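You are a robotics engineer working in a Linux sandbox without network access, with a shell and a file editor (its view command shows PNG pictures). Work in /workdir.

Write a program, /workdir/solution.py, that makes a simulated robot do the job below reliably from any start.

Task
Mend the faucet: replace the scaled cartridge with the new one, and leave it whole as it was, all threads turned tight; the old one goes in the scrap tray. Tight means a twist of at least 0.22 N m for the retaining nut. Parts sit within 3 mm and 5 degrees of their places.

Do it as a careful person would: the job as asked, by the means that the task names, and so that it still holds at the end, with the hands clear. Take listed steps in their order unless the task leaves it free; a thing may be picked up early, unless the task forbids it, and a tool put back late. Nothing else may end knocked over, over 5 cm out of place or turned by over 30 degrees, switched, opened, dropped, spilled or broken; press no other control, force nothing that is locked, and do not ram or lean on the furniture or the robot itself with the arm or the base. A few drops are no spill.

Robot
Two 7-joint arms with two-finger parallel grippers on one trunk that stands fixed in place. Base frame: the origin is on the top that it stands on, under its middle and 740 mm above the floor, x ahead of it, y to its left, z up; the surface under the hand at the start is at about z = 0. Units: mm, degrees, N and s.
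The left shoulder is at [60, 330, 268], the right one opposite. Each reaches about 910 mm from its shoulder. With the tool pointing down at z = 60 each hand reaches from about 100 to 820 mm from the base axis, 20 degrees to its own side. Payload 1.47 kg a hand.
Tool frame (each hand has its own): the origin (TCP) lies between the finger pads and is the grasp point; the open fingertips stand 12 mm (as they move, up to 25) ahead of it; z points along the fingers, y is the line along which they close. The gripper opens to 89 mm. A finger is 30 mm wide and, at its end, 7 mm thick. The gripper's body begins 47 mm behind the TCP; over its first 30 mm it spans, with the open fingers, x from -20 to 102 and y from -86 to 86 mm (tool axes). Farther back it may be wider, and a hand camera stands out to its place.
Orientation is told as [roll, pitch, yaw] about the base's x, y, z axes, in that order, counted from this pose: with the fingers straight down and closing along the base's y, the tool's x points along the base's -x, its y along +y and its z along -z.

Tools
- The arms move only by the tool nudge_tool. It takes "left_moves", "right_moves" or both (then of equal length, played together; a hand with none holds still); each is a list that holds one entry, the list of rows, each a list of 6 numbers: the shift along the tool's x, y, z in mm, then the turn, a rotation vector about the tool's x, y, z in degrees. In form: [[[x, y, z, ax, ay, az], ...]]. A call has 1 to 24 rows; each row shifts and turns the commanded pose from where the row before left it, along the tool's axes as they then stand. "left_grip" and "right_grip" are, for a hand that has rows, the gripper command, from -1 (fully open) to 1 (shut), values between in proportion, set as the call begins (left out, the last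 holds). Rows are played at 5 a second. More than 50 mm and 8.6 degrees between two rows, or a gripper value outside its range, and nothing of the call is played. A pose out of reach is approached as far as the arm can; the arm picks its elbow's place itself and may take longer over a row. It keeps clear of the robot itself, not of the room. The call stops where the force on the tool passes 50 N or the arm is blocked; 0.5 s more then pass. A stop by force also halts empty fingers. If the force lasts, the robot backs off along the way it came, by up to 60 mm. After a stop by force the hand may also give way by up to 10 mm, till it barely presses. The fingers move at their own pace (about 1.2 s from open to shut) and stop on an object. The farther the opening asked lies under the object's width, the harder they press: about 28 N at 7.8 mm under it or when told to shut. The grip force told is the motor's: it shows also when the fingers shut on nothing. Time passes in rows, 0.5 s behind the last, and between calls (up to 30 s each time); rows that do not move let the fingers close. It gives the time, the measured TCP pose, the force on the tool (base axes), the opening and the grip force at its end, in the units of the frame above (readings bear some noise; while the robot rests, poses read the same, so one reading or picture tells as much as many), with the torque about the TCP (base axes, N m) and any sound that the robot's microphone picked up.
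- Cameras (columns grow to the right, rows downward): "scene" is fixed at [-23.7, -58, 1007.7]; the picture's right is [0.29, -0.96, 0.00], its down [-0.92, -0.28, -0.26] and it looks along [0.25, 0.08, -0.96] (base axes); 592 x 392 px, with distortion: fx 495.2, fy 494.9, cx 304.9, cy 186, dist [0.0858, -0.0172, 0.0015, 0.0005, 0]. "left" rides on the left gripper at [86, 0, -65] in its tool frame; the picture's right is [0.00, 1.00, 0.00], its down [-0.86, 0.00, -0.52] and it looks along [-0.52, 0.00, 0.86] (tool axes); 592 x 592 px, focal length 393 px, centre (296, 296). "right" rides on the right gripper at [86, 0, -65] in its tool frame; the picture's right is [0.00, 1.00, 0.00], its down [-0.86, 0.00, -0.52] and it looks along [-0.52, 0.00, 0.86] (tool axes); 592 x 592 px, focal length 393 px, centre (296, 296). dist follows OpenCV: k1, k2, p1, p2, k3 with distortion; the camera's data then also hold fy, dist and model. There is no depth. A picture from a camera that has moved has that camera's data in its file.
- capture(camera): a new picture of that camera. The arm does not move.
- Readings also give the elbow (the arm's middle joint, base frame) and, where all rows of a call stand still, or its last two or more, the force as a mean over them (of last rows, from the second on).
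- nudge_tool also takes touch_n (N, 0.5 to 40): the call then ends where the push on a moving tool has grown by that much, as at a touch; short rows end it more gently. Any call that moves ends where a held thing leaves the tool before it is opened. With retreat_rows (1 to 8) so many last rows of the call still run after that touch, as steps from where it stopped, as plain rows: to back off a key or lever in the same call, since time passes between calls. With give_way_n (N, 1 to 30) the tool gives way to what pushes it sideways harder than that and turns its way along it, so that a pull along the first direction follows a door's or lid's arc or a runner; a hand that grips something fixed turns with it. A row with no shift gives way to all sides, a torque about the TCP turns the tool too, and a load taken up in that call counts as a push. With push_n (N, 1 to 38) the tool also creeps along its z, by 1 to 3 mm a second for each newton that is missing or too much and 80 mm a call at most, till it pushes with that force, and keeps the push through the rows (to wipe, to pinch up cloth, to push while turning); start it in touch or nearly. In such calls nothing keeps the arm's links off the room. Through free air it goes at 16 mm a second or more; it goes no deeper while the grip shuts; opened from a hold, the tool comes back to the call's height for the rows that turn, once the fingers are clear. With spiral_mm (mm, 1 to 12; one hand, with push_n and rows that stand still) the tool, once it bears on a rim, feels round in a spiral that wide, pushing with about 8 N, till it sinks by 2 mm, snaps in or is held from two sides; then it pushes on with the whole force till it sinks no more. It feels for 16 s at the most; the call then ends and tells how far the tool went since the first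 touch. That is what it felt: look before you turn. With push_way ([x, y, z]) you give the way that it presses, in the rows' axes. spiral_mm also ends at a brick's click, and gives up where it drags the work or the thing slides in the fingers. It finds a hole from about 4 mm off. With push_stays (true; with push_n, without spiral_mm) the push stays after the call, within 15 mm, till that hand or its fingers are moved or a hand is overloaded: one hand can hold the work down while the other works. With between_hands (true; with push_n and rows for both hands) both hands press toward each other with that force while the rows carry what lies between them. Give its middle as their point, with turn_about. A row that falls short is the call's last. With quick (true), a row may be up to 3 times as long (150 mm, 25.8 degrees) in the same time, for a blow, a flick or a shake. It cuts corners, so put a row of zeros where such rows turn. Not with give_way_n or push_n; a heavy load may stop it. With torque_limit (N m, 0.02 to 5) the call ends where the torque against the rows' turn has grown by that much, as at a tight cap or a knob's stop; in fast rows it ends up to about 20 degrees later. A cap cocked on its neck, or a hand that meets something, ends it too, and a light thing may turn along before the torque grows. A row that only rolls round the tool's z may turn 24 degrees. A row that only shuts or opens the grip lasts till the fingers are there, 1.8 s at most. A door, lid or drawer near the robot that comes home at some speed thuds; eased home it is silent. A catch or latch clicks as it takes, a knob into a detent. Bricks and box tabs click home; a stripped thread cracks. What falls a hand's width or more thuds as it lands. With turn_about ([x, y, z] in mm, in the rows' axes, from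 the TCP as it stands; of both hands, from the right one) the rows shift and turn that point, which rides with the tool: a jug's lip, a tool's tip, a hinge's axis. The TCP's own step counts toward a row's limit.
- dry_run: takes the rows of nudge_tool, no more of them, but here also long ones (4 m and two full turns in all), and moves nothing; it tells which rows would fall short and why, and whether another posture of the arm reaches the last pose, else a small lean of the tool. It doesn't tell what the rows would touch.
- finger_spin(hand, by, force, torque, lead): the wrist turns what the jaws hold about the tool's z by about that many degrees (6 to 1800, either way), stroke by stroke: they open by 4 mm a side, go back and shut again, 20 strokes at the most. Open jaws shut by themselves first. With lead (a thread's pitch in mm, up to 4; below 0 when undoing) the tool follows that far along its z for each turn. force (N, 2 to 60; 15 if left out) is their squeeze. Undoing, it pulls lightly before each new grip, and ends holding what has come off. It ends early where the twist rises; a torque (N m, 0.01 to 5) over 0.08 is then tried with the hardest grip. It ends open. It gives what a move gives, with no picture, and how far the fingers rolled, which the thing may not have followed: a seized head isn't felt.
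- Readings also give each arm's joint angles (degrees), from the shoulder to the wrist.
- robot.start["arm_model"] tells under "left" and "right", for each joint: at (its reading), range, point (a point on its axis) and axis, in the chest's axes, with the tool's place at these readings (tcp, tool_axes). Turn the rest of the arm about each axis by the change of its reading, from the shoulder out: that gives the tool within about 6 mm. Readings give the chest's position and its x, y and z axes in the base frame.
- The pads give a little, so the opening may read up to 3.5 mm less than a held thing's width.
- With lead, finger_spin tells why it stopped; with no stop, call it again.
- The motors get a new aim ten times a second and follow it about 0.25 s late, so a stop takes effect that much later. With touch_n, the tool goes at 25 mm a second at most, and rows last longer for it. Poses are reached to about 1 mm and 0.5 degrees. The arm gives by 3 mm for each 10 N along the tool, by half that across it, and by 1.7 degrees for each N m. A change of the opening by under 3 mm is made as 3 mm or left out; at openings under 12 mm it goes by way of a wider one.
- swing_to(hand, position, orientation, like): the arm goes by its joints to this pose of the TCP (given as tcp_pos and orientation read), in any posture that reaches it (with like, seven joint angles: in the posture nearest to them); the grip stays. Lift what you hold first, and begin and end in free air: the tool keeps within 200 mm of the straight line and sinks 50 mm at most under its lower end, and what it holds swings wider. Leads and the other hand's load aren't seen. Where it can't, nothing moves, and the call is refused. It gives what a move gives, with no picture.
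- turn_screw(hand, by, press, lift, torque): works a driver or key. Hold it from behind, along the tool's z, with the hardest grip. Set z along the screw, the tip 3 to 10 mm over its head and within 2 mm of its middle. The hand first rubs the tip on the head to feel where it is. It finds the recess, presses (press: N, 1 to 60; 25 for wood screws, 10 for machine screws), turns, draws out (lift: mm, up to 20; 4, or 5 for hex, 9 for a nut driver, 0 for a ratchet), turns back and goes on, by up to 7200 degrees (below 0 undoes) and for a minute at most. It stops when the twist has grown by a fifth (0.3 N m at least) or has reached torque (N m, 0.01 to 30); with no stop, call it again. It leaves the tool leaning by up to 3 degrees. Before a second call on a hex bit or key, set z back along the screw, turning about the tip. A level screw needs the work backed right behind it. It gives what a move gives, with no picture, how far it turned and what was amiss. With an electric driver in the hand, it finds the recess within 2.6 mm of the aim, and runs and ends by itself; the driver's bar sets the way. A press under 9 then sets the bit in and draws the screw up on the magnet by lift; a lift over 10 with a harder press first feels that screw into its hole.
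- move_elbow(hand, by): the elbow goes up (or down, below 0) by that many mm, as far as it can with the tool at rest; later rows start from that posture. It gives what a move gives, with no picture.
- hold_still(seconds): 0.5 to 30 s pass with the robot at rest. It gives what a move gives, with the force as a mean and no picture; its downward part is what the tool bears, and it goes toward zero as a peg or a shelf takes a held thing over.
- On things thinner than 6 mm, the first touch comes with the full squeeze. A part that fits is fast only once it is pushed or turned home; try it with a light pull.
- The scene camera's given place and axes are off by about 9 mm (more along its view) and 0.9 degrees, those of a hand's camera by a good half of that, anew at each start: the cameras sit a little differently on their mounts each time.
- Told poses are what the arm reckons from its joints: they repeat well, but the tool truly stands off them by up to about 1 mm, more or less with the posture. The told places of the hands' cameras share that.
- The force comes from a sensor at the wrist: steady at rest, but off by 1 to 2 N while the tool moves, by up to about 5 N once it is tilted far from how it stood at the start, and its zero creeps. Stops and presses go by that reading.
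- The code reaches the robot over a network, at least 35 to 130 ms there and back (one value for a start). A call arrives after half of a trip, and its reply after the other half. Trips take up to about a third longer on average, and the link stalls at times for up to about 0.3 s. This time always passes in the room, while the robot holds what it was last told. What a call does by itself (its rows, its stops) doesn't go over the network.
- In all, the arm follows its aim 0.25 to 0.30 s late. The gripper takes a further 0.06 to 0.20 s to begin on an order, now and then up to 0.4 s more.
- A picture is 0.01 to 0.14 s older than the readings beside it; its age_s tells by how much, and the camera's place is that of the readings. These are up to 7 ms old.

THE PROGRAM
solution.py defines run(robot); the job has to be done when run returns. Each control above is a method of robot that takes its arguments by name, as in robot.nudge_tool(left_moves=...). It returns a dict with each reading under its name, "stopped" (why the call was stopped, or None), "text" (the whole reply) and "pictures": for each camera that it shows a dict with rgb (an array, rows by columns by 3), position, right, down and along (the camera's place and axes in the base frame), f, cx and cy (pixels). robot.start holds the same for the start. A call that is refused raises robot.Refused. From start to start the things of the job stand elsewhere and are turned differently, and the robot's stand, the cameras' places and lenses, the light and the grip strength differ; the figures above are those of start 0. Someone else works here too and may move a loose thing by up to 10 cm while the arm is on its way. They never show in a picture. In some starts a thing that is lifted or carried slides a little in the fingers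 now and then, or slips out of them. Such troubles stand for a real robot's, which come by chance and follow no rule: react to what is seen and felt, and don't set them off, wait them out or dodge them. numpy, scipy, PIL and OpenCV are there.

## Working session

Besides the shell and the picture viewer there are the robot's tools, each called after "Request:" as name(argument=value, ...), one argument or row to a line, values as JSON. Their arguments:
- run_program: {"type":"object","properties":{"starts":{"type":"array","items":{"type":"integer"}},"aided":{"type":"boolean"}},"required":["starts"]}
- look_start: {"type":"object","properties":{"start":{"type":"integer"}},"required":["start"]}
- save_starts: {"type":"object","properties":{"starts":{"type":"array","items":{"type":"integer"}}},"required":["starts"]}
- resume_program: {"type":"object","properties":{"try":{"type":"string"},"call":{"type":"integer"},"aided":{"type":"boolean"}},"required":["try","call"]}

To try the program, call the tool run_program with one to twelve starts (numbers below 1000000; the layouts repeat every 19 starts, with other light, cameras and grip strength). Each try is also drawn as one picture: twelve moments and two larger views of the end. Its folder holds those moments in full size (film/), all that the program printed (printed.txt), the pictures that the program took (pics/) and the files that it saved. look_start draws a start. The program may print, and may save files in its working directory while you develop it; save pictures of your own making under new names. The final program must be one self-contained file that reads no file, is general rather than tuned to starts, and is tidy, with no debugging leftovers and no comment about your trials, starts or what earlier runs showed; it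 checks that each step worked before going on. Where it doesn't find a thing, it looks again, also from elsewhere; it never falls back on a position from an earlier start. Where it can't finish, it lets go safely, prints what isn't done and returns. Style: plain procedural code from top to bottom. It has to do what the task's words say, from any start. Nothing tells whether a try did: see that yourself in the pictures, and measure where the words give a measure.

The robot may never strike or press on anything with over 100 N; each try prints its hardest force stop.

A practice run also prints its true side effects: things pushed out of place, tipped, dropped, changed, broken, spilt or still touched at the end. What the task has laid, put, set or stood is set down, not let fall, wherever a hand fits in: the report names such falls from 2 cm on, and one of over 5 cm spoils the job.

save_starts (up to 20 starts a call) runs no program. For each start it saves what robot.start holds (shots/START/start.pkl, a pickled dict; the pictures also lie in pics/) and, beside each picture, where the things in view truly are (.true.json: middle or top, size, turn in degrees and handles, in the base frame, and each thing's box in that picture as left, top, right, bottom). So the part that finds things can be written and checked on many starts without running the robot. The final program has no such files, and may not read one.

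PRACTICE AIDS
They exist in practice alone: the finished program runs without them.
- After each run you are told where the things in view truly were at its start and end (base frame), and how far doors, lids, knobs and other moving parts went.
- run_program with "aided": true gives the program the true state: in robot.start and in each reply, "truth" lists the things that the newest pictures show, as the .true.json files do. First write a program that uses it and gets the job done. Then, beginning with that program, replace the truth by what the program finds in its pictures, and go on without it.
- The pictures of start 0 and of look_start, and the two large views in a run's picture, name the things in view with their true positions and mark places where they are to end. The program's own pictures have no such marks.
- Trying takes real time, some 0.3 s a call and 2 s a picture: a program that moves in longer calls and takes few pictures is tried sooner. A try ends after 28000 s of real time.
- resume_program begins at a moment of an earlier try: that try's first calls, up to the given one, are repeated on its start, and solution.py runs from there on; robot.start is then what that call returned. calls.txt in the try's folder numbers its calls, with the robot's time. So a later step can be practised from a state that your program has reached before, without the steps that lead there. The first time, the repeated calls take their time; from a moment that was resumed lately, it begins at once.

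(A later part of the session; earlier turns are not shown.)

```bash
free -m; nproc; cd /workdir; ls; wc -l src/*; cat src/a_head.py src/b_motion.py
```

```text
               total        used        free      shared  buff/cache   available
Mem:            3984         348        3426          13         430        3636
Swap:              0           0           0
2
build.sh
dev
pics
runs
shots
solution.py
src
start0
   75 src/a_head.py
  137 src/b_motion.py
  164 src/c_match.py
  250 src/c_see.py
   40 src/c_shapes.py
  202 src/d_room.py
  366 src/e_job.py
 1234 total
"""Replaces the cartridge of a single-lever faucet. Units: mm, degrees, N and N m, in the base frame."""
import cv2
import numpy as np
from scipy.optimize import least_squares
from scipy.spatial import ConvexHull
from scipy.spatial.transform import Rotation

HANDS = ('left', 'right')
SIDE = {'left': 1, 'right': -1}
FULLY_OPEN = 88.8
UP = np.array([0.0, 0.0, 1.0])
PLATE_TOP, BODY_TOP, TRAY_FLOOR, TRAY_RIM = 19.0, 88.0, 4.0, 25.0
THREAD_PITCH = 1.45
NUT_TWIST = 0.36
LOOK_FROM = 50.0
MID_VIEW = np.array([-68.0, 0.0, 190.0])  # a point in the middle of a hand camera's picture, in tool axes
MAP_CORNER, MAP_CELL, MAP_SIZE = np.array([-150.0, -650.0]), 5.0, (170, 260)

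# seat: height of the part's foot in the whole faucet. hold: height of the TCP over that foot in the grip.
# turns: headings of the hand, from the part's own direction, at which the jaws meet it squarely.
# shape: upright rounded bars (length along the part's direction, radius, bottom, top).
PARTS = {
    'lever': dict(seat=107, height=24, hold=27, width=41.6, opening=64, turns=range(0, 360, 180),
                  shape=[(0, 21, 0, 24), (80, 8, 8, 24)]),
    'dome': dict(seat=88, height=18, hold=26, width=45.2, opening=66, turns=range(0, 360, 20),
                 shape=[(0, 22.5, 0, 18)]),
    'nut': dict(seat=80, height=22, hold=36, width=32.0, opening=50, turns=range(30, 360, 60),
                shape=[(0, 18.5, 0, 22)]),
    'cartridge': dict(seat=46, height=74, hold=82.5, width=8.9, opening=30, turns=range(0, 360, 90),
                      shape=[(3, 17.5, 0, 34), (0, 11, 34, 56), (0, 6.4, 56, 74)]),
}

robot = None
reading = {}     # the newest readings
aim = {}         # hand: its commanded pose, as (place, axes)
shoulder = {}    # hand: x and y of its shoulder
rest_side = {}   # hand: the direction from its shoulder in which it waits
mounting = {}    # hand: the shift and the turn of its camera from where it is told to sit
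held = {}        # hand: (part, grip) while it holds one
room = {}        # the faucet, the tray, the leaflet and the map of bare table
parts = {}       # name: kind, place, yaw, and the height of the foot


class Trouble(Exception):
    """The job can't go on."""


class Stuck(Trouble):
    """An arm does not get along its way."""


class Dropped(Exception):
    """The part has left the fingers."""


def wrap(angle, period=360.0):
    return (angle + period / 2) % period - period / 2


def unit(angle):
    return np.stack([np.cos(np.radians(angle)), np.sin(np.radians(angle))], -1)


def bearing(vector):
    vector = np.asarray(vector)
    return np.degrees(np.arctan2(vector[..., 1], vector[..., 0]))


def distance(a, b):
    return np.linalg.norm(np.asarray(a)[..., :2] - np.asarray(b)[..., :2], axis=-1)


def turned(points, angle):
    cos, sin = unit(angle)
    return np.asarray(points, float) @ np.array([[cos, sin], [-sin, cos]])


# ---------------------------------------------------------------- moving a hand
# A stop is (place, heading, tilt): the heading is the side on which the hand's camera stands,
# and the tilt leans the fingers from straight down toward that side.

def tool_axes(heading, tilt):
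    return Rotation.from_euler('ZXY', [heading, 180, tilt], degrees=True).as_matrix()


def stop_of(pose):
    place, axes = pose
    heading = bearing(axes[:, 1]) + 90
    return place, heading, np.degrees(np.arctan2(axes[:2, 2] @ unit(heading), -axes[2, 2]))


def measured(hand):
    turn = Rotation.from_euler('xyz', reading[hand + '_orientation'], degrees=True).as_matrix()
    return np.array(reading[hand + '_tcp_pos'], float), turn @ np.diag([-1.0, 1.0, -1.0])


def outward(hand, place):
    return bearing(np.asarray(place)[..., :2] - shoulder[hand])


def wrist_roll(hand, place, heading):
    return wrap(heading - outward(hand, place))


def elbow_room(hand, stop):
    """How far the wrist stands from the shoulder; the elbow is folded up at 175."""
    place, heading, tilt = stop
    return np.linalg.norm(place - 247 * tool_axes(heading, tilt)[:, 2] - np.r_[shoulder[hand], 268])


def path(hand, stops, step=45.0, turn=8.0):
    """Poses from the commanded one through the stops, round the shoulder, never rolling the wrist through its back."""
    poses = []
    shares = np.linspace(0, 1, 41)
    stops = [stop_of(aim[hand])] + list(stops)
    for (place0, heading0, tilt0), (place1, heading1, tilt1) in zip(stops, stops[1:]):
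        places = np.linspace(place0, place1, len(shares))
        radii = distance(places, shoulder[hand])
        places[:, :2] += (min(radii[0], radii[-1], 250) - radii).clip(0)[:, None] * unit(outward(hand, places))
        tilts = np.linspace(tilt0, tilt1, len(shares))
        headings = np.unwrap(outward(hand, places), period=360) + np.linspace(
            wrist_roll(hand, place0, heading0), wrist_roll(hand, place1, heading1), len(shares))
        rows = np.maximum(np.linalg.norm(np.diff(places, axis=0), axis=1) / step,
                          np.hypot(np.diff(headings), np.diff(tilts)) / turn)
        rows = np.r_[0, np.cumsum(rows + 1e-6)]
        for row in np.linspace(0, rows[-1], int(rows[-1]) + 2)[1:]:
            *place, heading, tilt = (np.interp(row, rows, each) for each in (*places.T, headings, tilts))
            poses.append((np.array(place), tool_axes(heading, tilt)))
    return poses


def moves(hand, poses):
    rows = []
    for (place0, axes0), (place1, axes1) in zip([aim[hand]] + poses, poses):
        turn = Rotation.from_matrix(axes0.T @ axes1).as_rotvec(degrees=True)
        rows.append(np.r_[axes0.T @ (place1 - place0), turn].round(4).tolist())
    return {hand + '_moves': [rows]}


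def can_follow(hand, stops):
    poses = path(hand, stops)
    poses = poses[::-1][::1 + len(poses) // 24][::-1]
    return 'fall short' not in robot.dry_run(**moves(hand, poses))['text']


def holds(hand, grip):
    return -2.0 < reading[hand + '_grip_width'] - grip['width'] < 0.17 * grip['width'] + 2


def play(hand, poses, opening=None, **options):
    """Moves through the poses. False where the robot stopped early or fell short."""
    if opening is not None:
        options[hand + '_grip'] = float(1 - 2 * opening / FULLY_OPEN)
    for first in range(0, len(poses), 24):
        batch = poses[first:first + 24]
        reading.update(robot.nudge_tool(**moves(hand, batch), **options))
        arrived = not reading['stopped'] and 'out of reach' not in reading['text']
        aim[hand] = batch[-1] if arrived else measured(hand)
        if hand in held and not holds(hand, held[hand][1]):
            raise Dropped
        if not arrived:
            return False
    return True


def go(hand, stops, step=45.0, **options):
    """Moves through the stops in free air, and notes any drift of the commanded pose."""
    for _ in range(2):
        if play(hand, path(hand, stops, step), **options):
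            miss = measured(hand)[0] - aim[hand][0]
            if np.linalg.norm(miss) > 1.2 and np.linalg.norm(reading[hand + '_force']) < 2.5:
                aim[hand] = aim[hand][0] + miss * (1 - 0.5 / np.linalg.norm(miss)), aim[hand][1]
            return
        stops = stops[int(np.argmin([np.linalg.norm(stop[0] - aim[hand][0]) for stop in stops])):]
    raise Stuck(f'the {hand} arm is held up on its way')


def shifted(hand, shift):
    place, heading, tilt = stop_of(aim[hand])
    return place + shift, heading, tilt


def set_jaws(hand, opening):
    play(hand, [aim[hand]], opening)


def settle(hand, stop):
    go(hand, [stop])
    if np.linalg.norm(aim[hand][0] - stop[0]) > 0.1:
        go(hand, [stop])


def upward_force(hand):
    play(hand, [aim[hand]] * 3)
    return reading[hand + '_mean force'][2]


def ease_to(hand, stop):
    """Goes slowly to the stop. False where something is in the way."""
    return any(play(hand, path(hand, [stop], step=5), touch_n=10) for _ in range(2))


def bear_down(hand, force, **options):
    """Sinks till the tool pushes with that force; gives the height of the TCP."""
    for _ in range(25):
        place, axes = aim[hand]
        play(hand, [aim[hand]] * 8, push_n=force, push_way=(axes.T @ -UP).round(4).tolist(), **options)
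        here, push = measured(hand)[0], reading[hand + '_force'][2]
        aim[hand] = np.r_[(here if options else place)[:2], here[2] - 0.4 * max(push, 0)], axes
        if options or push > 0.75 * force or 'out of reach' in reading['text']:
            break
    return here[2]
```

```bash
cd /workdir; cat src/d_room.py src/c_match.py src/c_shapes.py
```

```text
# ---------------------------------------------------------------- keeping clear of things
# A block is an upright prism: (middle, yaw, half length, half width, rounding, bottom, top).

def obstacles(without=()):
    origin = np.zeros(2)
    blocks = [(origin, 0, 0, 0, 52, 0, 62), (origin, 0, 0, 0, 30, 0, 700),
              (np.array([-14.0, 0.0]), 0, 88, 19, 8, 88, 106)]
    for hand in HANDS:
        blocks += [(shoulder[hand], 0, 0, 0, 65, 0, 30), (shoulder[hand], 0, 0, 0, 55, 0, 330)]
    if not parts:
        return blocks
    place, yaw = room['faucet']
    if 'faucet' not in without:
        blocks += [(place, yaw - 20, 88, 58, 0, 0, PLATE_TOP), (place, 0, 0, 0, 25, 0, BODY_TOP),
                   (place + 70 * unit(yaw), yaw, 55, 0, 11, 0, 100)]
    if 'tray' not in without:
        blocks.append((*room['tray'], 65, 50, 0, 0, TRAY_RIM))
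    place, back = room['leaflet']
    for share in np.arange(8) / 8:
        front = 145 * share
        blocks.append((place + (front + 195) / 2 * unit(back), back, (195 - front) / 2, 212, 0, 0,
                       265 * share + 33))
    in_hand = [part['name'] for part, _ in held.values()]
    for name, part in parts.items():
        if name not in in_hand and name not in without and not (part['fitted'] and 'faucet' in without):
            form = PARTS[part['kind']]
            if part['tip']:
                reach = 88 if part['kind'] == 'lever' else form['height'] / 2 + 12
                blocks.append((part['place'], 0, 0, 0, reach, 0, part['foot'] + 40))
                continue
            for length, radius, bottom, top in form['shape']:
                blocks.append((part['place'] + length / 2 * unit(part['yaw']), part['yaw'], length / 2, 0, radius,
                               part['foot'] + bottom, part['foot'] + top))
    return blocks


def fingertips(opening):
    """How far the fingertips stand ahead of the TCP."""
    return np.sqrt(55 ** 2 - (opening / 2 - 8.9) ** 2) - 30


def hand_balls(opening):
    """The hand as balls (x, y, z, radius) in tool axes."""
    tip, half = fingertips(opening), opening / 2
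    balls = [(88, 0, -72, 28), (50, 0, -85, 25), (0, 0, -120, 48), (0, 0, -180, 55), (0, 0, -240, 60)]
    for side in (-1, 1):
        balls += [(x, side * (half + 4), tip - 5, 5) for x in (-10, 0, 10)]
        balls += [(x, side * (half + 6), tip - back, 7) for x in (-8, 8) for back in (17, 30)]
        balls += [(0, side * (half + 12), tip - 45, 17), (0, side * (half + 22), tip - 64, 22),
                  (0, side * 25, -78, 31)]
    return np.array(balls, float)


def grip_stop(grip, place, yaw, foot):
    """The hand's stop at which it has that grip on a part that stands there."""
    heading = yaw + grip['turn']
    along = tool_axes(heading, grip['tilt'])[:, 2]
    return np.r_[place, foot + grip['hold'] - 16] - 16 * along, heading, grip['tilt']


def pick_stop(grip, part):
    """The stop at which the hand has that grip on the part as it stands or lies."""
    if not part['tip']:
        return grip_stop(grip, part['place'], part['yaw'], part['foot'])
    form = PARTS[part['kind']]
    heading, tilt = part['yaw'] + 180, grip['tilt'] + 90
    point = part['place'] + (grip['hold'] - 16 - form['height'] / 2) * unit(part['yaw'])
    return np.r_[point, part['foot'] + 22] - 16 * tool_axes(heading, tilt)[:, 2], heading, tilt


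def backed_off(stop, by):
    place, heading, tilt = stop
    return place - by * tool_axes(heading, tilt)[:, 2], heading, tilt


def load_balls(part, grip):
    """A gripped part's hull as small balls in tool axes."""
    points = [(*(radius * unit(angle) + [along, 0]), height)
              for length, radius, bottom, top in PARTS[part['kind']]['shape']
              for along in np.linspace(0, length, 1 + (length + 19) // 20)
              for angle in range(0, 360, 60) for height in (bottom, top)]
    place, heading, tilt = grip_stop(grip, np.zeros(2), 0, 0)
    return np.c_[(np.array(points) - place) @ tool_axes(heading, tilt), np.full(len(points), 2.0)]


def clearance(balls, places, axes, blocks):
    """The least gap between the balls and the blocks, for each place of the TCP."""
    points = np.asarray(places)[..., None, :] + balls[:, :3] @ axes.T
    least = np.full(points.shape[:-1], np.inf)
    for middle, yaw, half_length, half_width, rounding, bottom, top in blocks:
        out = np.abs(turned(points[..., :2] - middle, -yaw)) - (half_length, half_width)
        flat = np.linalg.norm(np.maximum(out, 0), axis=-1) + np.minimum(out.max(-1), 0) - rounding
        tall = np.maximum(bottom - points[..., 2], points[..., 2] - top)
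        gap = np.hypot(np.maximum(flat, 0), np.maximum(tall, 0)) + np.minimum(np.maximum(flat, tall), 0)
        least = np.minimum(least, gap)
    return (least - balls[:, 3]).min(-1)


def routes(hand, stop):
    """Ways to the stop: straight on, or with the hand's turn made on the way, first, last or high up."""
    start = stop_of(aim[hand])
    middle = np.r_[lookout(hand)[:2], max(start[0][2], stop[0][2])]
    return [[stop]] + [[(via, outward(hand, via) + wrist_roll(hand, *end[:2]), end[2]) for end in (start, stop)] + [stop]
                       for via in (middle, start[0], stop[0], lookout(hand))]


def in_reach(hand, stops):
    return any(can_follow(hand, route + stops[1:]) for route in routes(hand, stops[0])[::4])


def raised(hand, route, balls, step):
    """The route lifted over the things on the way, and by how much it is tighter than at its ends."""
    blocks = obstacles()
    line = [aim[hand]] + path(hand, route, step=step - 5, turn=7.5)
    lifts = np.arange(0, 320, 8.0)
    need, widest = [], []
    for place, axes in line:
        gaps = clearance(balls, place + lifts[:, None] * UP, axes, blocks)
        tight = np.flatnonzero(gaps < min(14, gaps[-1] - 1))
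        need.append(place[2] + lifts[tight[-1] + 1] if len(tight) else 0)
        widest.append(gaps[-1])
    need = np.max([need, need[1:] + [0], [0] + need[:-1]], axis=0)
    heights = np.minimum(np.maximum.accumulate(need), np.maximum.accumulate(need[::-1])[::-1])
    stops = [stop_of((np.r_[place[:2], max(place[2], height)], axes)) for (place, axes), height in zip(line, heights)]
    return stops + route[-1:], min(14, widest[0], widest[-1]) - min(widest)


def travel(hand, stop, opening=None):
    """Goes to the stop, as low as the things on the way allow."""
    balls = hand_balls(max(reading[hand + '_grip_width'], opening or 0))
    step = 45.0
    if hand in held:
        balls, step = np.r_[balls, load_balls(*held[hand])], 25.0
    ways = []
    for route in routes(hand, stop):
        stops, lack = raised(hand, route, balls, step)
        ways.append((max(lack, 3) + 10 * (not can_follow(hand, stops)), stops))
        if ways[-1][0] == 3:
            break
    go(hand, min(ways, key=lambda way: way[0])[1], step, opening=opening)


def lookout(hand):
    return np.array([260.0, 110.0 * SIDE[hand], 450.0])


def retire(hand):
    """Lifts the hand out of the other one's way, with the elbow upright."""
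    place, heading, _ = stop_of(aim[hand])
    rest = np.r_[shoulder[hand] + 260 * unit(rest_side[hand]), 600]
    if np.linalg.norm(place - rest) < 10:
        return
    roll = np.clip(wrist_roll(hand, place, heading), -60, 60)
    if place[2] < 400 and parts:
        travel(hand, (lookout(hand), outward(hand, lookout(hand)) + roll, 0))
    go(hand, [shifted(hand, max(0, 400 - aim[hand][0][2]) * UP), (rest, rest_side[hand] + roll, 0)])
    posture = [-SIDE[hand] * rest_side[hand], -15, 0, 65, 0, 130, SIDE[hand] * roll]
    reading.update(robot.swing_to(hand=hand, position=rest.tolist(), like=[float(angle) for angle in posture],
                                  orientation=[0, 0, float(wrap(rest_side[hand] + roll + 180))]))
    aim[hand] = measured(hand)


def other(hand):
    return HANDS[1 - HANDS.index(hand)]


def bare(places):
    """How far the bare table reaches round each place."""
    cells = np.rint((np.asarray(places) - MAP_CORNER) / MAP_CELL).astype(int)
    cells = np.clip(cells, 0, np.array(room['bare'].shape[::-1]) - 1)
    return room['bare'][cells[..., 1], cells[..., 0]]


def free_spot(hand, part, grip, worker):
    """A place and yaw on the table where this hand can stand the part and the worker can take it again."""
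    offsets = np.arange(-300, 301, 15.0)
    faucet = room['faucet'][0]
    places = faucet + np.stack(np.meshgrid(offsets, offsets), -1).reshape(-1, 2)
    usable = bare(places) > 45
    for each in (hand, worker):
        usable &= (distance(places, shoulder[each]) > 260) & (distance(places, shoulder[each]) < 600)
    places = places[usable]
    blocks = obstacles(without=[part['name']])
    balls = np.r_[hand_balls(grip['opening']), load_balls(part, grip)]
    if not grip['fits']:
        balls = np.r_[balls, [(0, 0, -20, 60)]]
    choices = []
    for heading in range(0, 360, 20):
        offset, _, tilt = grip_stop(grip, np.zeros(2), heading - grip['turn'], 0)
        tcps = np.c_[places, np.zeros(len(places))] + offset
        gaps = np.min([clearance(balls, tcps + lift * UP, tool_axes(heading, tilt), blocks) for lift in (0, 50)], 0)
        rolls = np.abs(wrist_roll(hand, places, heading))
        merit = (np.minimum(gaps, 35) - 0.06 * distance(places, faucet) - 0.04 * distance(places, aim[hand][0])
                 - 0.04 * rolls - 0.03 * abs(wrap(heading - stop_of(aim[hand])[1])))
        choices += [(merit[i], places[i], heading - grip['turn']) for i in np.flatnonzero((gaps > 12) & (rolls < 100))]
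    for _, place, yaw in sorted(choices, key=lambda choice: -choice[0])[:60:3]:
        stop = grip_stop(grip, place, yaw, 0)
        if in_reach(hand, [backed_off(stop, 110), stop]):
            return place, yaw
    raise Trouble(f'there is no free spot for the {part["name"]}')


# ---------------------------------------------------------------- matching shapes to pictures
# A shape is a list of convex solids, each given as (corners, colour). It is matched by the
# direction of its visible edges and by the colour within its solids.

EDGE_BINS = 12
COLOURS = ['red', 'blue', 'brass', 'dark', 'grey', 'wood']


def disc(radius, *heights, corners=24):
    return np.array([(*(radius * unit(90 + 360 * k / corners)), z) for k in range(corners) for z in heights])


def box(xs, ys, zs):
    return np.array([(x, y, z) for x in xs for y in ys for z in zs], float)


def sculpt(solids, spacing):
    """Samples the edges and the insides of the solids."""
    samples, hulls = [], []
    for index, (corners, colour) in enumerate(solids):
        hull = ConvexHull(corners)
        hulls.append(np.unique(hull.equations.round(5), axis=0))
        normals, size = hull.equations[:, :3], np.median(np.ptp(corners, axis=0))
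        for facet, neighbours in enumerate(hull.neighbors):
            for opposite, neighbour in enumerate(neighbours):
                if neighbour > facet and normals[facet] @ normals[neighbour] < 0.999:
                    a, b = corners[np.delete(hull.simplices[facet], opposite)]
                    count = max(1, round(np.linalg.norm(b - a) / spacing))
                    samples += [(a + (k + 0.5) / count * (b - a), (b - a) / count, normals[facet], normals[neighbour],
                                 -1, -1, size) for k in range(count)]
        if colour:
            shares = np.random.default_rng(0).dirichlet(np.full(len(corners), 2 / len(corners)), 24)
            samples += [(point, UP, UP, -UP, COLOURS.index(colour), index, size) for point in shares @ corners]
    names = ('points', 'steps', 'face', 'other face', 'colour', 'solid', 'size')
    return dict(zip(names, map(np.array, zip(*samples))), hulls=hulls)


def in_sight(shape, eye):
    """Which samples show from the eye, given in the shape's own frame."""
    rays = eye - shape['points']
    rays /= np.linalg.norm(rays, axis=1)[:, None]
    crease = (shape['face'] * shape['other face']).sum(1) < 0.7
    shows = crease | ((shape['face'] * rays).sum(1) * (shape['other face'] * rays).sum(1) < 0)
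    for index, planes in enumerate(shape['hulls']):
        rates = rays @ planes[:, :3].T + 1e-9
        spans = -(shape['points'] @ planes[:, :3].T + planes[:, 3]) / rates
        chord = np.where(rates > 0, spans, np.inf).min(1) - np.where(rates < 0, spans, 0).max(1).clip(0)
        shows &= (chord < 0.05) | (shape['solid'] == index)
    return shows


def camera_of(picture, error):
    """The camera's place and its projection matrix, with its mounting error (shift, turn) taken in."""
    axes = np.array([picture['right'], picture['down'], picture['along']])
    eye = picture['position'] + error[:3] @ axes
    lens = np.array([[picture['f'], 0, picture['cx'] - 0.5], [0, picture['f'], picture['cy'] - 0.5], [0, 0, 1]])
    return eye, lens @ Rotation.from_rotvec(error[3:], degrees=True).as_matrix() @ axes


def camera_in(view):
    return camera_of(view['picture'], mounting[view['hand']])


def project(camera, points):
    eye, matrix = camera
    rays = (points - eye) @ matrix.T
    return rays[..., :2] / np.maximum(rays[..., 2:], 1)


def feature_maps(rgb):
    """For each edge direction and each colour, a map from -1 (against) to 1 (for)."""
    image = np.log(cv2.GaussianBlur(rgb.astype(np.float32), (0, 0), 0.7) + 15)
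    dx, dy = (cv2.Sobel(image, -1, *order, scale=0.125) for order in ((1, 0), (0, 1)))
    energy = (dx ** 2 + dy ** 2).sum(2)
    weight = 1 / (np.sqrt(energy) + 0.08) / (np.sqrt(energy) + 0.02)
    even, odd = (dy ** 2 - dx ** 2).sum(2) * weight, -2 * (dx * dy).sum(2) * weight
    edges = [even * cos + odd * sin for cos, sin in unit(np.arange(EDGE_BINS) * 360 / EDGE_BINS).astype(np.float32)]
    red, green, blue = cv2.split(image)
    rosy, yellow = red - green, green - blue
    woody = (yellow > 0.12) & (yellow < 0.6) & (np.abs(rosy - 0.4 * yellow) < 0.15)
    usual_yellow, usual_light = (np.median(each[woody]) if woody.any() else 0 for each in (yellow, green))
    warmth = (rosy + yellow) / max(1.5 * usual_yellow, 0.3)
    tints = [(rosy - 0.7 * yellow - 0.2) / 0.15, (-0.25 - rosy - yellow) / 0.15, (yellow - usual_yellow - 0.2) / 0.12,
             (usual_light - green - 0.6) / 0.3, (0.55 - np.abs(warmth)) / 0.15,
             np.minimum((warmth - 0.55) / 0.15, (0.2 - np.abs(rosy - 0.4 * yellow)) / 0.05)]
    return np.array(edges + [np.clip(tint, -1, 1) for tint in tints], np.float32)


def view_of(hand, picture):
    """The picture's feature maps from fine to coarse, blank where the fingers hide the room."""
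    camera = camera_of(picture, mounting[hand])
    place, axes = measured(hand)
    free = np.zeros(picture['rgb'].shape[:2], np.uint8)
    free[2:-2, 2:-2] = 1
    opening = reading[hand + '_grip_width']
    for side in (-1, 1):
        finger = box((-18, 18), side * (opening / 2 + np.array([-3, 14])), fingertips(opening) + np.array([3, -50]))
        outline = project(camera, place + np.r_[finger, [(0, side * (opening / 2 + 45), -45)]] @ axes.T)
        cv2.fillConvexPoly(free, cv2.convexHull(outline.astype(np.int32)), 0)
    levels = [feature_maps(picture['rgb']) * free]
    for _ in range(4):
        levels.append(np.array([cv2.pyrDown(each) for each in levels[-1]]))
    for level in levels:
        level[:, (0, -1)] = level[:, :, (0, -1)] = 0
    return dict(hand=hand, picture=picture, levels=levels)


def rate(view, shape, places, yaw, foot, coarseness):
    """How well the shape matches the view at each of the places, which lie close together."""
    eye, matrix = camera = camera_in(view)
    origin = np.r_[places.mean(0), foot]
    turn = Rotation.from_euler('z', yaw, degrees=True).as_matrix()
    shows = in_sight(shape, (eye - origin) @ turn) & (shape['size'] > coarseness)
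    points, colours = origin + shape['points'][shows] @ turn.T, shape['colour'][shows]
    steps = project(camera, points + shape['steps'][shows] @ turn.T) - project(camera, points)
    channels = np.where(colours < 0, np.rint(bearing(steps) * EDGE_BINS / 180).astype(int) % EDGE_BINS,
                        EDGE_BINS + colours)
    lengths = np.linalg.norm(steps, axis=1) * (colours < 0)
    counts = np.bincount(colours + 1)[colours + 1]
    weights = lengths / max(lengths.sum(), 1e-9) + (colours >= 0) * 0.2 / np.maximum(counts, 10)
    rays = (points - eye) @ matrix.T
    level = int(np.clip(np.log2(coarseness * view['picture']['f'] / max(rays[:, 2].mean(), 1)), 0, 4))
    maps = view['levels'][level]
    rays = rays.T.astype(np.float32)[:, None] + (matrix[:, :2] @ (places - origin[:2]).T).astype(np.float32)[..., None]
    scale = 1 / 2 ** level / np.maximum(rays[2], 1)
    columns = np.clip(rays[0] * scale + 0.5, 0, maps.shape[2] - 1).astype(np.int32)
    rows = np.clip(rays[1] * scale + 0.5, 0, maps.shape[1] - 1).astype(np.int32)
    return maps.take((channels * maps.shape[1] + rows) * maps.shape[2] + columns) @ weights / max(weights.sum(), 1)


def grid(middle, reach, step):
    offsets = step * np.arange(-(reach // step), reach // step + 1)
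    return middle + np.stack(np.meshgrid(offsets, offsets), -1).reshape(-1, 2)


def scan(views, shape, places, yaws, foot, step):
    """The best score at each place and the yaw that gives it."""
    scores = np.zeros((len(yaws), len(places)))
    _, tiles = np.unique((places - places.min(0)) // max(90, 12 * step), axis=0, return_inverse=True)
    for tile in range(tiles.max() + 1):
        inside = tiles.ravel() == tile
        for row, yaw in zip(scores, yaws):
            row[inside] = np.mean([rate(view, shape, places[inside], yaw, foot, step) for view in views], 0)
    return scores.max(0), np.asarray(yaws, float)[scores.argmax(0)]


def fit(views, shape, foot, places, yaws, step, finest=0.2, tries=3):
    """The best (score, place, yaw) of the shape, from a scan over the places, refined step by step."""
    scores, best_yaws = scan(views, shape, places, yaws, foot, step)
    results = []
    for _ in range(tries):
        best = scores.argmax()
        place, yaw = places[best], best_yaws[best]
        scores[distance(places, place) < 4 * step] = -9
        size, swing = step, yaws[1] - yaws[0] if len(yaws) > 1 else 0
        while size > finest:
            size, swing = size / 2, swing / 2
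            near = grid(place, 3 * size, size)
            near_scores, near_yaws = scan(views, shape, near, np.unique(yaw + swing * np.arange(-2, 3)), foot, size)
            score, place, yaw = (each[near_scores.argmax()] for each in (near_scores, near, near_yaws))
        results.append((score, place, yaw))
    return max(results, key=lambda result: result[0])


# ---------------------------------------------------------------- what the things look like

MARKS = [(box((-1.6, 1.6), (-3.6, -0.4), (24, 24.2)), 'red'), (box((-1.6, 1.6), (0.4, 3.6), (24, 24.2)), 'blue')]
KEY = [(box((17.4, 20.5), (-2, 2), (0, 34)), 'red')]
STEM = [(box((-4.5, 4.5), (-4.5, 4.5), (56, 74)), None)]
SOLIDS = {
    'lever': [(disc(20.8, 0, 21), None), (np.r_[disc(20.8, 21), disc(19.3, 24)], 'grey'),
              (box((20, 88), (-7, 7), (13, 22)), None)] + MARKS,
    'dome': [(np.r_[disc(22.5, 0, 9), disc(20.5, 14.5), disc(16, 17.8)], 'grey'), (disc(12.3, 17.8, 18), 'dark')],
    'nut': [(disc(18.5, 10, 21.8, corners=6), 'brass'), (disc(17, 0.2, 10), 'brass'),
            (disc(11.8, 21.8, 22), 'dark'), (disc(11.5, 0, 0.2), 'dark')],
    'new cartridge': [(disc(17.5, 0, 34), 'blue'), (disc(11, 34, 56), 'grey')] + STEM,
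    'old cartridge': [(disc(17.5, 0, 34), None), (disc(11, 34, 56), None)] + STEM,
    'marks': MARKS,
    'key': KEY,
    'screw': [(disc(3.7, 0, 1, corners=12), 'grey')],
    'faucet': [(disc(20, 107, 131, corners=12), 'grey'), (box((20, 88), (-7, 7), (120, 129)), 'grey'),
               (disc(23.5, 19, 106, corners=12), None),
               (np.r_[box([23], (-8, 8), (55, 65)), box([130], (-8, 8), (80, 90))], None),
               (box((-87, 87), (-57, 57), (0, 19)) @ Rotation.from_euler('z', 20, degrees=True).as_matrix(), None)],
    'tray': [(box((-65, 65), (-50, 50), (0, 25)), 'red')],
    'leaflet': [(np.r_[box((0, 193), (-210, 210), [0]), box([153], (-210, 210), [265])], 'grey')],
}
SHAPES = {name: sculpt(solids, {'faucet': 16, 'tray': 10, 'leaflet': 16}.get(name, 3)) for name, solids in SOLIDS.items()}


def tipped(solids, tip):
    """The shape pitched over by that angle about its middle, resting on the table."""
    turn = Rotation.from_euler('y', tip, degrees=True)
    middle = max(corners[:, 2].max() for corners, _ in solids) / 2 * UP
    solids = [(turn.apply(corners - middle), colour) for corners, colour in solids]
    lowest = min(corners[:, 2].min() for corners, _ in solids)
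    return sculpt([(corners - lowest * UP, colour) for corners, colour in solids], 3)


POSES = {name: {tip: tipped(SOLIDS[name], tip) for tip in tips}
         for name, tips in [('lever', (0, 180)), ('dome', (0, 180)), ('nut', (0, 90, 180)),
                            ('new cartridge', (0, 90)), ('old cartridge', (0, 90))]}
```

```bash
cd /workdir; cat src/c_see.py
```

```text
# ---------------------------------------------------------------- finding things

def look(hand):
    return view_of(hand, robot.capture(camera=hand)['pictures'][hand])


def overview(spread):
    """Views straight down from high up, three by each hand."""
    views = []
    for hand in HANDS:
        retire(other(hand))
        place = lookout(hand) + (0, spread * SIDE[hand], 0)
        first = np.sign(wrist_roll(hand, *stop_of(aim[hand])[:2])) or 1
        if not parts:
            go(hand, [shifted(hand, max(0, 400 - aim[hand][0][2]) * UP)])
        for roll in (90, 0, -90):
            travel(hand, (place, outward(hand, place) + first * roll, 31))
            views.append(look(hand))
    return views


def best_score(views, shape, place, yaw, foot):
    """The score in the view that shows the shape best."""
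    return max(scan([view], shape, grid(place, 9, 1.5), [yaw], foot, 1.5)[0].max() for view in views)


def table(step):
    places = grid(np.array([300.0, 0.0]), 560, step)
    return places[np.abs(places[:, 0] - 300) < 380]


def in_the_open(places):
    """Leaves out the places at the robot's feet and behind the leaflet's front."""
    middle, back = room['leaflet']
    depth, across = turned(places - middle, -back).T
    at_feet = np.min([distance(places, foot) for foot in [np.zeros(2), *shoulder.values()]], 0) < 65
    return places[~at_feet & ((depth < -8) | (np.abs(across) > 215 + 0.3 * depth))]


def map_table(views):
    """Notes how far the bare wood reaches round each place, and the leaflet as the gap that it leaves in it."""
    columns, rows = np.meshgrid(*map(np.arange, MAP_SIZE))
    places = MAP_CORNER + MAP_CELL * np.dstack([columns, rows])
    wood = np.max([cv2.remap(view['levels'][2][EDGE_BINS + COLOURS.index('wood')],
                             np.float32(project(camera_in(view), np.dstack([places, 0 * rows])) / 4),
                             None, cv2.INTER_LINEAR) for view in views], 0)
    wood = cv2.medianBlur(np.uint8(wood > 0.2), 3)
    wood[(0, -1), :] = wood[:, (0, -1)] = 0
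    room['bare'] = MAP_CELL * cv2.distanceTransform(wood, cv2.DIST_L2, 5)
    fits = []
    for back in range(-110, 111, 2):
        depth, across = turned(grid(np.zeros(2), 60 * MAP_CELL, MAP_CELL), -back).T
        inside = (depth > 0) & (depth < 150) & (np.abs(across) < 210)
        margin = (depth > -25) & (depth < 150) & (np.abs(across) < 240) & ~inside
        pattern = (margin / margin.sum() - inside / inside.sum()).reshape(121, 121)
        scores = cv2.filter2D(np.float32(wood), -1, pattern, borderType=cv2.BORDER_CONSTANT).ravel()
        fits.append((scores.max(), places.reshape(-1, 2)[scores.argmax()], back))
    _, place, back = max(fits, key=lambda result: result[0])
    room['leaflet'] = fit(views, SHAPES['leaflet'], 0, grid(place, 42, 6), back + np.arange(-2, 3, 2), 6, finest=2)[1:]


def seated_yaw(kind):
    """A cartridge's key points away from the spout, the lever along it."""
    return room['faucet'][1] + (180 if kind == 'cartridge' else 0)


def note_part(name, place, fitted):
    kind = name.split()[-1]
    parts[name] = dict(name=name, kind=kind, place=place, yaw=seated_yaw(kind), foot=PARTS[kind]['seat'] * fitted,
                       tip=0, fitted=fitted, lost=not fitted)


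def survey():
    """Finds the leaflet, the faucet, the tray and the new cartridge; gives the views."""
    wanted = [('faucet', 13, range(0, 360, 12)), ('tray', 20, range(0, 180, 20)), ('new cartridge', 7, [0])]
    views = []
    for spread in (0, 160):
        views += overview(spread)
        map_table(views)
        while wanted:
            name, step, yaws = wanted[0]
            _, place, yaw = fit(views, SHAPES[name], 0, in_the_open(table(step)), yaws, step, finest=2)
            if best_score(views, SHAPES[name], place, yaw, 0) < 0.3:
                break
            room[wanted.pop(0)[0]] = place, yaw
        if not wanted:
            break
    else:
        raise Trouble(f'the {wanted[0][0]} is not to be seen')
    note_part('new cartridge', room.pop('new cartridge')[0], fitted=False)
    for name in ('lever', 'dome', 'nut', 'old cartridge'):
        note_part(name, room['faucet'][0], fitted=True)
    return views


def calibrate(views):
    """Finds the cameras' mounting errors and the faucet's axis from the lever's marks and the plate's screws."""
    place, yaw = room['faucet']
    names = ['marks'] + 4 * ['screw']
    spots = place + turned([(0, 0), (75, 45), (75, -45), (-75, 45), (-75, -45)], yaw - 20)
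    feet, tops = [PARTS['lever']['seat']] + 4 * [PLATE_TOP], [131.1] + 4 * [PLATE_TOP + 1]
    sightings = []
    for view in views:
        for index, name in enumerate(names):
            score, spot, _ = fit([view], SHAPES[name], feet[index], grid(spots[index], 20, 1), [yaw], 1, 0.1, tries=1)
            if score > 0.55:
                sightings.append((view, index, project(camera_in(view), np.r_[spot, tops[index]])))

    def misses(unknown):
        errors = dict(zip(HANDS, unknown[:12].reshape(2, 6)))
        points = np.c_[spots + unknown[12:].reshape(-1, 2), tops]
        pixels = [project(camera_of(view['picture'], errors[view['hand']]), points[index]) - pixel
                  for view, index, pixel in sightings]
        return np.r_[np.ravel(pixels), unknown[:12] / np.tile(np.repeat([8, 0.8], 3), 2)]

    rough = least_squares(misses, np.zeros(22), loss='soft_l1')
    result = least_squares(misses, rough.x, loss='cauchy')
    agree = np.linalg.norm(result.fun[:-12].reshape(-1, 2), axis=1) < 2
    if sum(good and index == 0 for good, (_, index, _) in zip(agree, sightings)) < 3:
        return False
    mounting.update(zip(HANDS, result.x[:12].reshape(2, 6)))
    axis = place + result.x[12:14]
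    yaws = yaw + np.arange(-6, 6, 0.25)
    room['faucet'] = axis, scan(views[-4:], SHAPES['lever'], axis[None], yaws, feet[0], 0.5)[1][0]
    return True


def centre_on_faucet(hand, views):
    """Looks at the whole faucet from all round, and notes the parts in it."""
    for height in (184, 215):
        place = np.r_[room['faucet'][0], height]
        first = np.sign(wrist_roll(hand, *stop_of(aim[hand])[:2])) or 1
        for roll in (105, 35, -35, -105):
            travel(hand, (place, outward(hand, place) + first * roll, 0))
            views.append(look(hand))
        if calibrate(views):
            for part in parts.values():
                if part['fitted']:
                    note_part(part['name'], room['faucet'][0], fitted=True)
            return
    raise Trouble("the faucet's axis can not be made out")


def views_round(hand, place):
    """Up to three views of the place from different sides."""
    views, sides = [], []
    blocks = obstacles()
    for each in (hand, other(hand)):
        balls = np.r_[hand_balls(FULLY_OPEN), load_balls(*held[each])] if each in held else hand_balls(FULLY_OPEN)
        headings = sorted(range(0, 360, 15), key=lambda heading: abs(wrap(heading - stop_of(aim[each])[1])))
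        for tilt, heading in [(tilt, heading) for tilt in (0, 15, 31) for heading in headings]:
            axes = tool_axes(heading, tilt)
            stop = np.r_[place, 20] - axes @ MID_VIEW, heading, tilt
            if (len(views) < 3 and other(each) not in held and all(abs(wrap(heading - side)) > 85 for side in sides)
                    and clearance(balls, stop[0], axes, blocks) > 25 and abs(wrist_roll(each, *stop[:2])) < 130
                    and 220 < elbow_room(each, stop) < 700 and in_reach(each, [stop])):
                retire(other(each))
                travel(each, stop, None if each in held else FULLY_OPEN)
                views.append(look(each))
                sides.append(heading)
    return views


def ground(places):
    """The height of what bears a part at each of the places."""
    (faucet, faucet_yaw), (tray, tray_yaw) = room['faucet'], room['tray']
    on_plate = (np.abs(turned(places - faucet, 20 - faucet_yaw)) < (87, 57)).all(-1)
    in_tray = (np.abs(turned(places - tray, -tray_yaw)) < (62, 47)).all(-1)
    return np.where(on_plate, PLATE_TOP, np.where(in_tray, TRAY_FLOOR, 0))


def trial_yaws(kind, tip):
    if tip == 90 or kind == 'lever':
        return range(0, 360, 12)
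    return range(0, 60, 15) if kind == 'nut' else [0]


def find(views, part, places):
    """Notes where and how the part lies among the places. False where the views don't show it."""
    places = in_the_open(places)
    for each in parts.values():
        if each is not part:
            places = places[distance(places, each['place']) > 28]
    if not views or not len(places):
        return False
    feet = ground(places)
    fits = [(*fit(views, shape, foot, places[feet == foot], trial_yaws(part['kind'], tip), 5, finest=0.6), foot, tip)
            for tip, shape in POSES[part['name']].items() for foot in np.unique(feet)]
    _, place, yaw, foot, tip = max(fits, key=lambda result: result[0])
    if best_score(views, POSES[part['name']][tip], place, yaw, foot) < 0.33:
        return False
    part.update(place=place, foot=foot, tip=tip, fitted=False)
    if part['kind'] != 'dome' or tip == 90:
        part['yaw'] = yaw
    return True


def find_key(views, part):
    """Notes which way an upright cartridge's key points. False where the views don't show it."""
    score, yaw = max(np.ravel(scan([view], SHAPES['key'], part['place'][None], range(0, 360, 3), part['foot'], 1)).tolist()
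                     for view in views)
    if score > 0.44:
        part['yaw'] = yaw
    return score > 0.44


def search(hand, part):
    """Looks for a loose part round its last known place, then all over the table."""
    for attempt in range(3):
        views = views_round(hand, part['place'])
        if find(views, part, grid(part['place'], 200, 5)):
            if part['kind'] != 'cartridge' or part['tip'] or find_key(views, part):
                part['lost'] = False
                return
        elif attempt < 2:
            find(overview(160 * attempt), part, table(5))
    raise Trouble(f'the {part["name"]} is not to be found')


def sight(hand, part):
    """Makes the part's place and yaw exact from just above it. False where it is not there."""
    if part['fitted'] and part['kind'] != 'nut':
        return True
    views, shape = [look(hand)], POSES[part['name']][part['tip']]
    if part['fitted']:
        part['yaw'] += wrap(scan(views, shape, part['place'][None], range(60), part['foot'], 1)[1][0] - part['yaw'], 60)
        return True
    turns = part['kind'] != 'dome' or part['tip'] == 90
    yaws = part['yaw'] + (np.arange(-30, 31, 10) if turns else np.zeros(1))
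    score, place, yaw = fit(views, shape, part['foot'], grid(part['place'], 30, 2), yaws, 2, tries=1)
    if score < 0.33:
        return False
    moved, part['place'] = distance(place, part['place']) > 8, place
    if part['kind'] == 'cartridge' and not part['tip']:
        return find_key(views, part) or not moved
    part['yaw'] = yaw
    return True


def sight_tray(hand):
    for views in (lambda: [look(hand)], lambda: views_round(hand, room['tray'][0])):
        views = views()
        if views:
            _, place, yaw = fit(views, SHAPES['tray'], 0, grid(room['tray'][0], 130, 10), range(0, 180, 12), 10, 1)
            if best_score(views, SHAPES['tray'], place, yaw, 0) > 0.3:
                room['tray'] = place, yaw
                return
    raise Trouble('the tray is not to be found')
```

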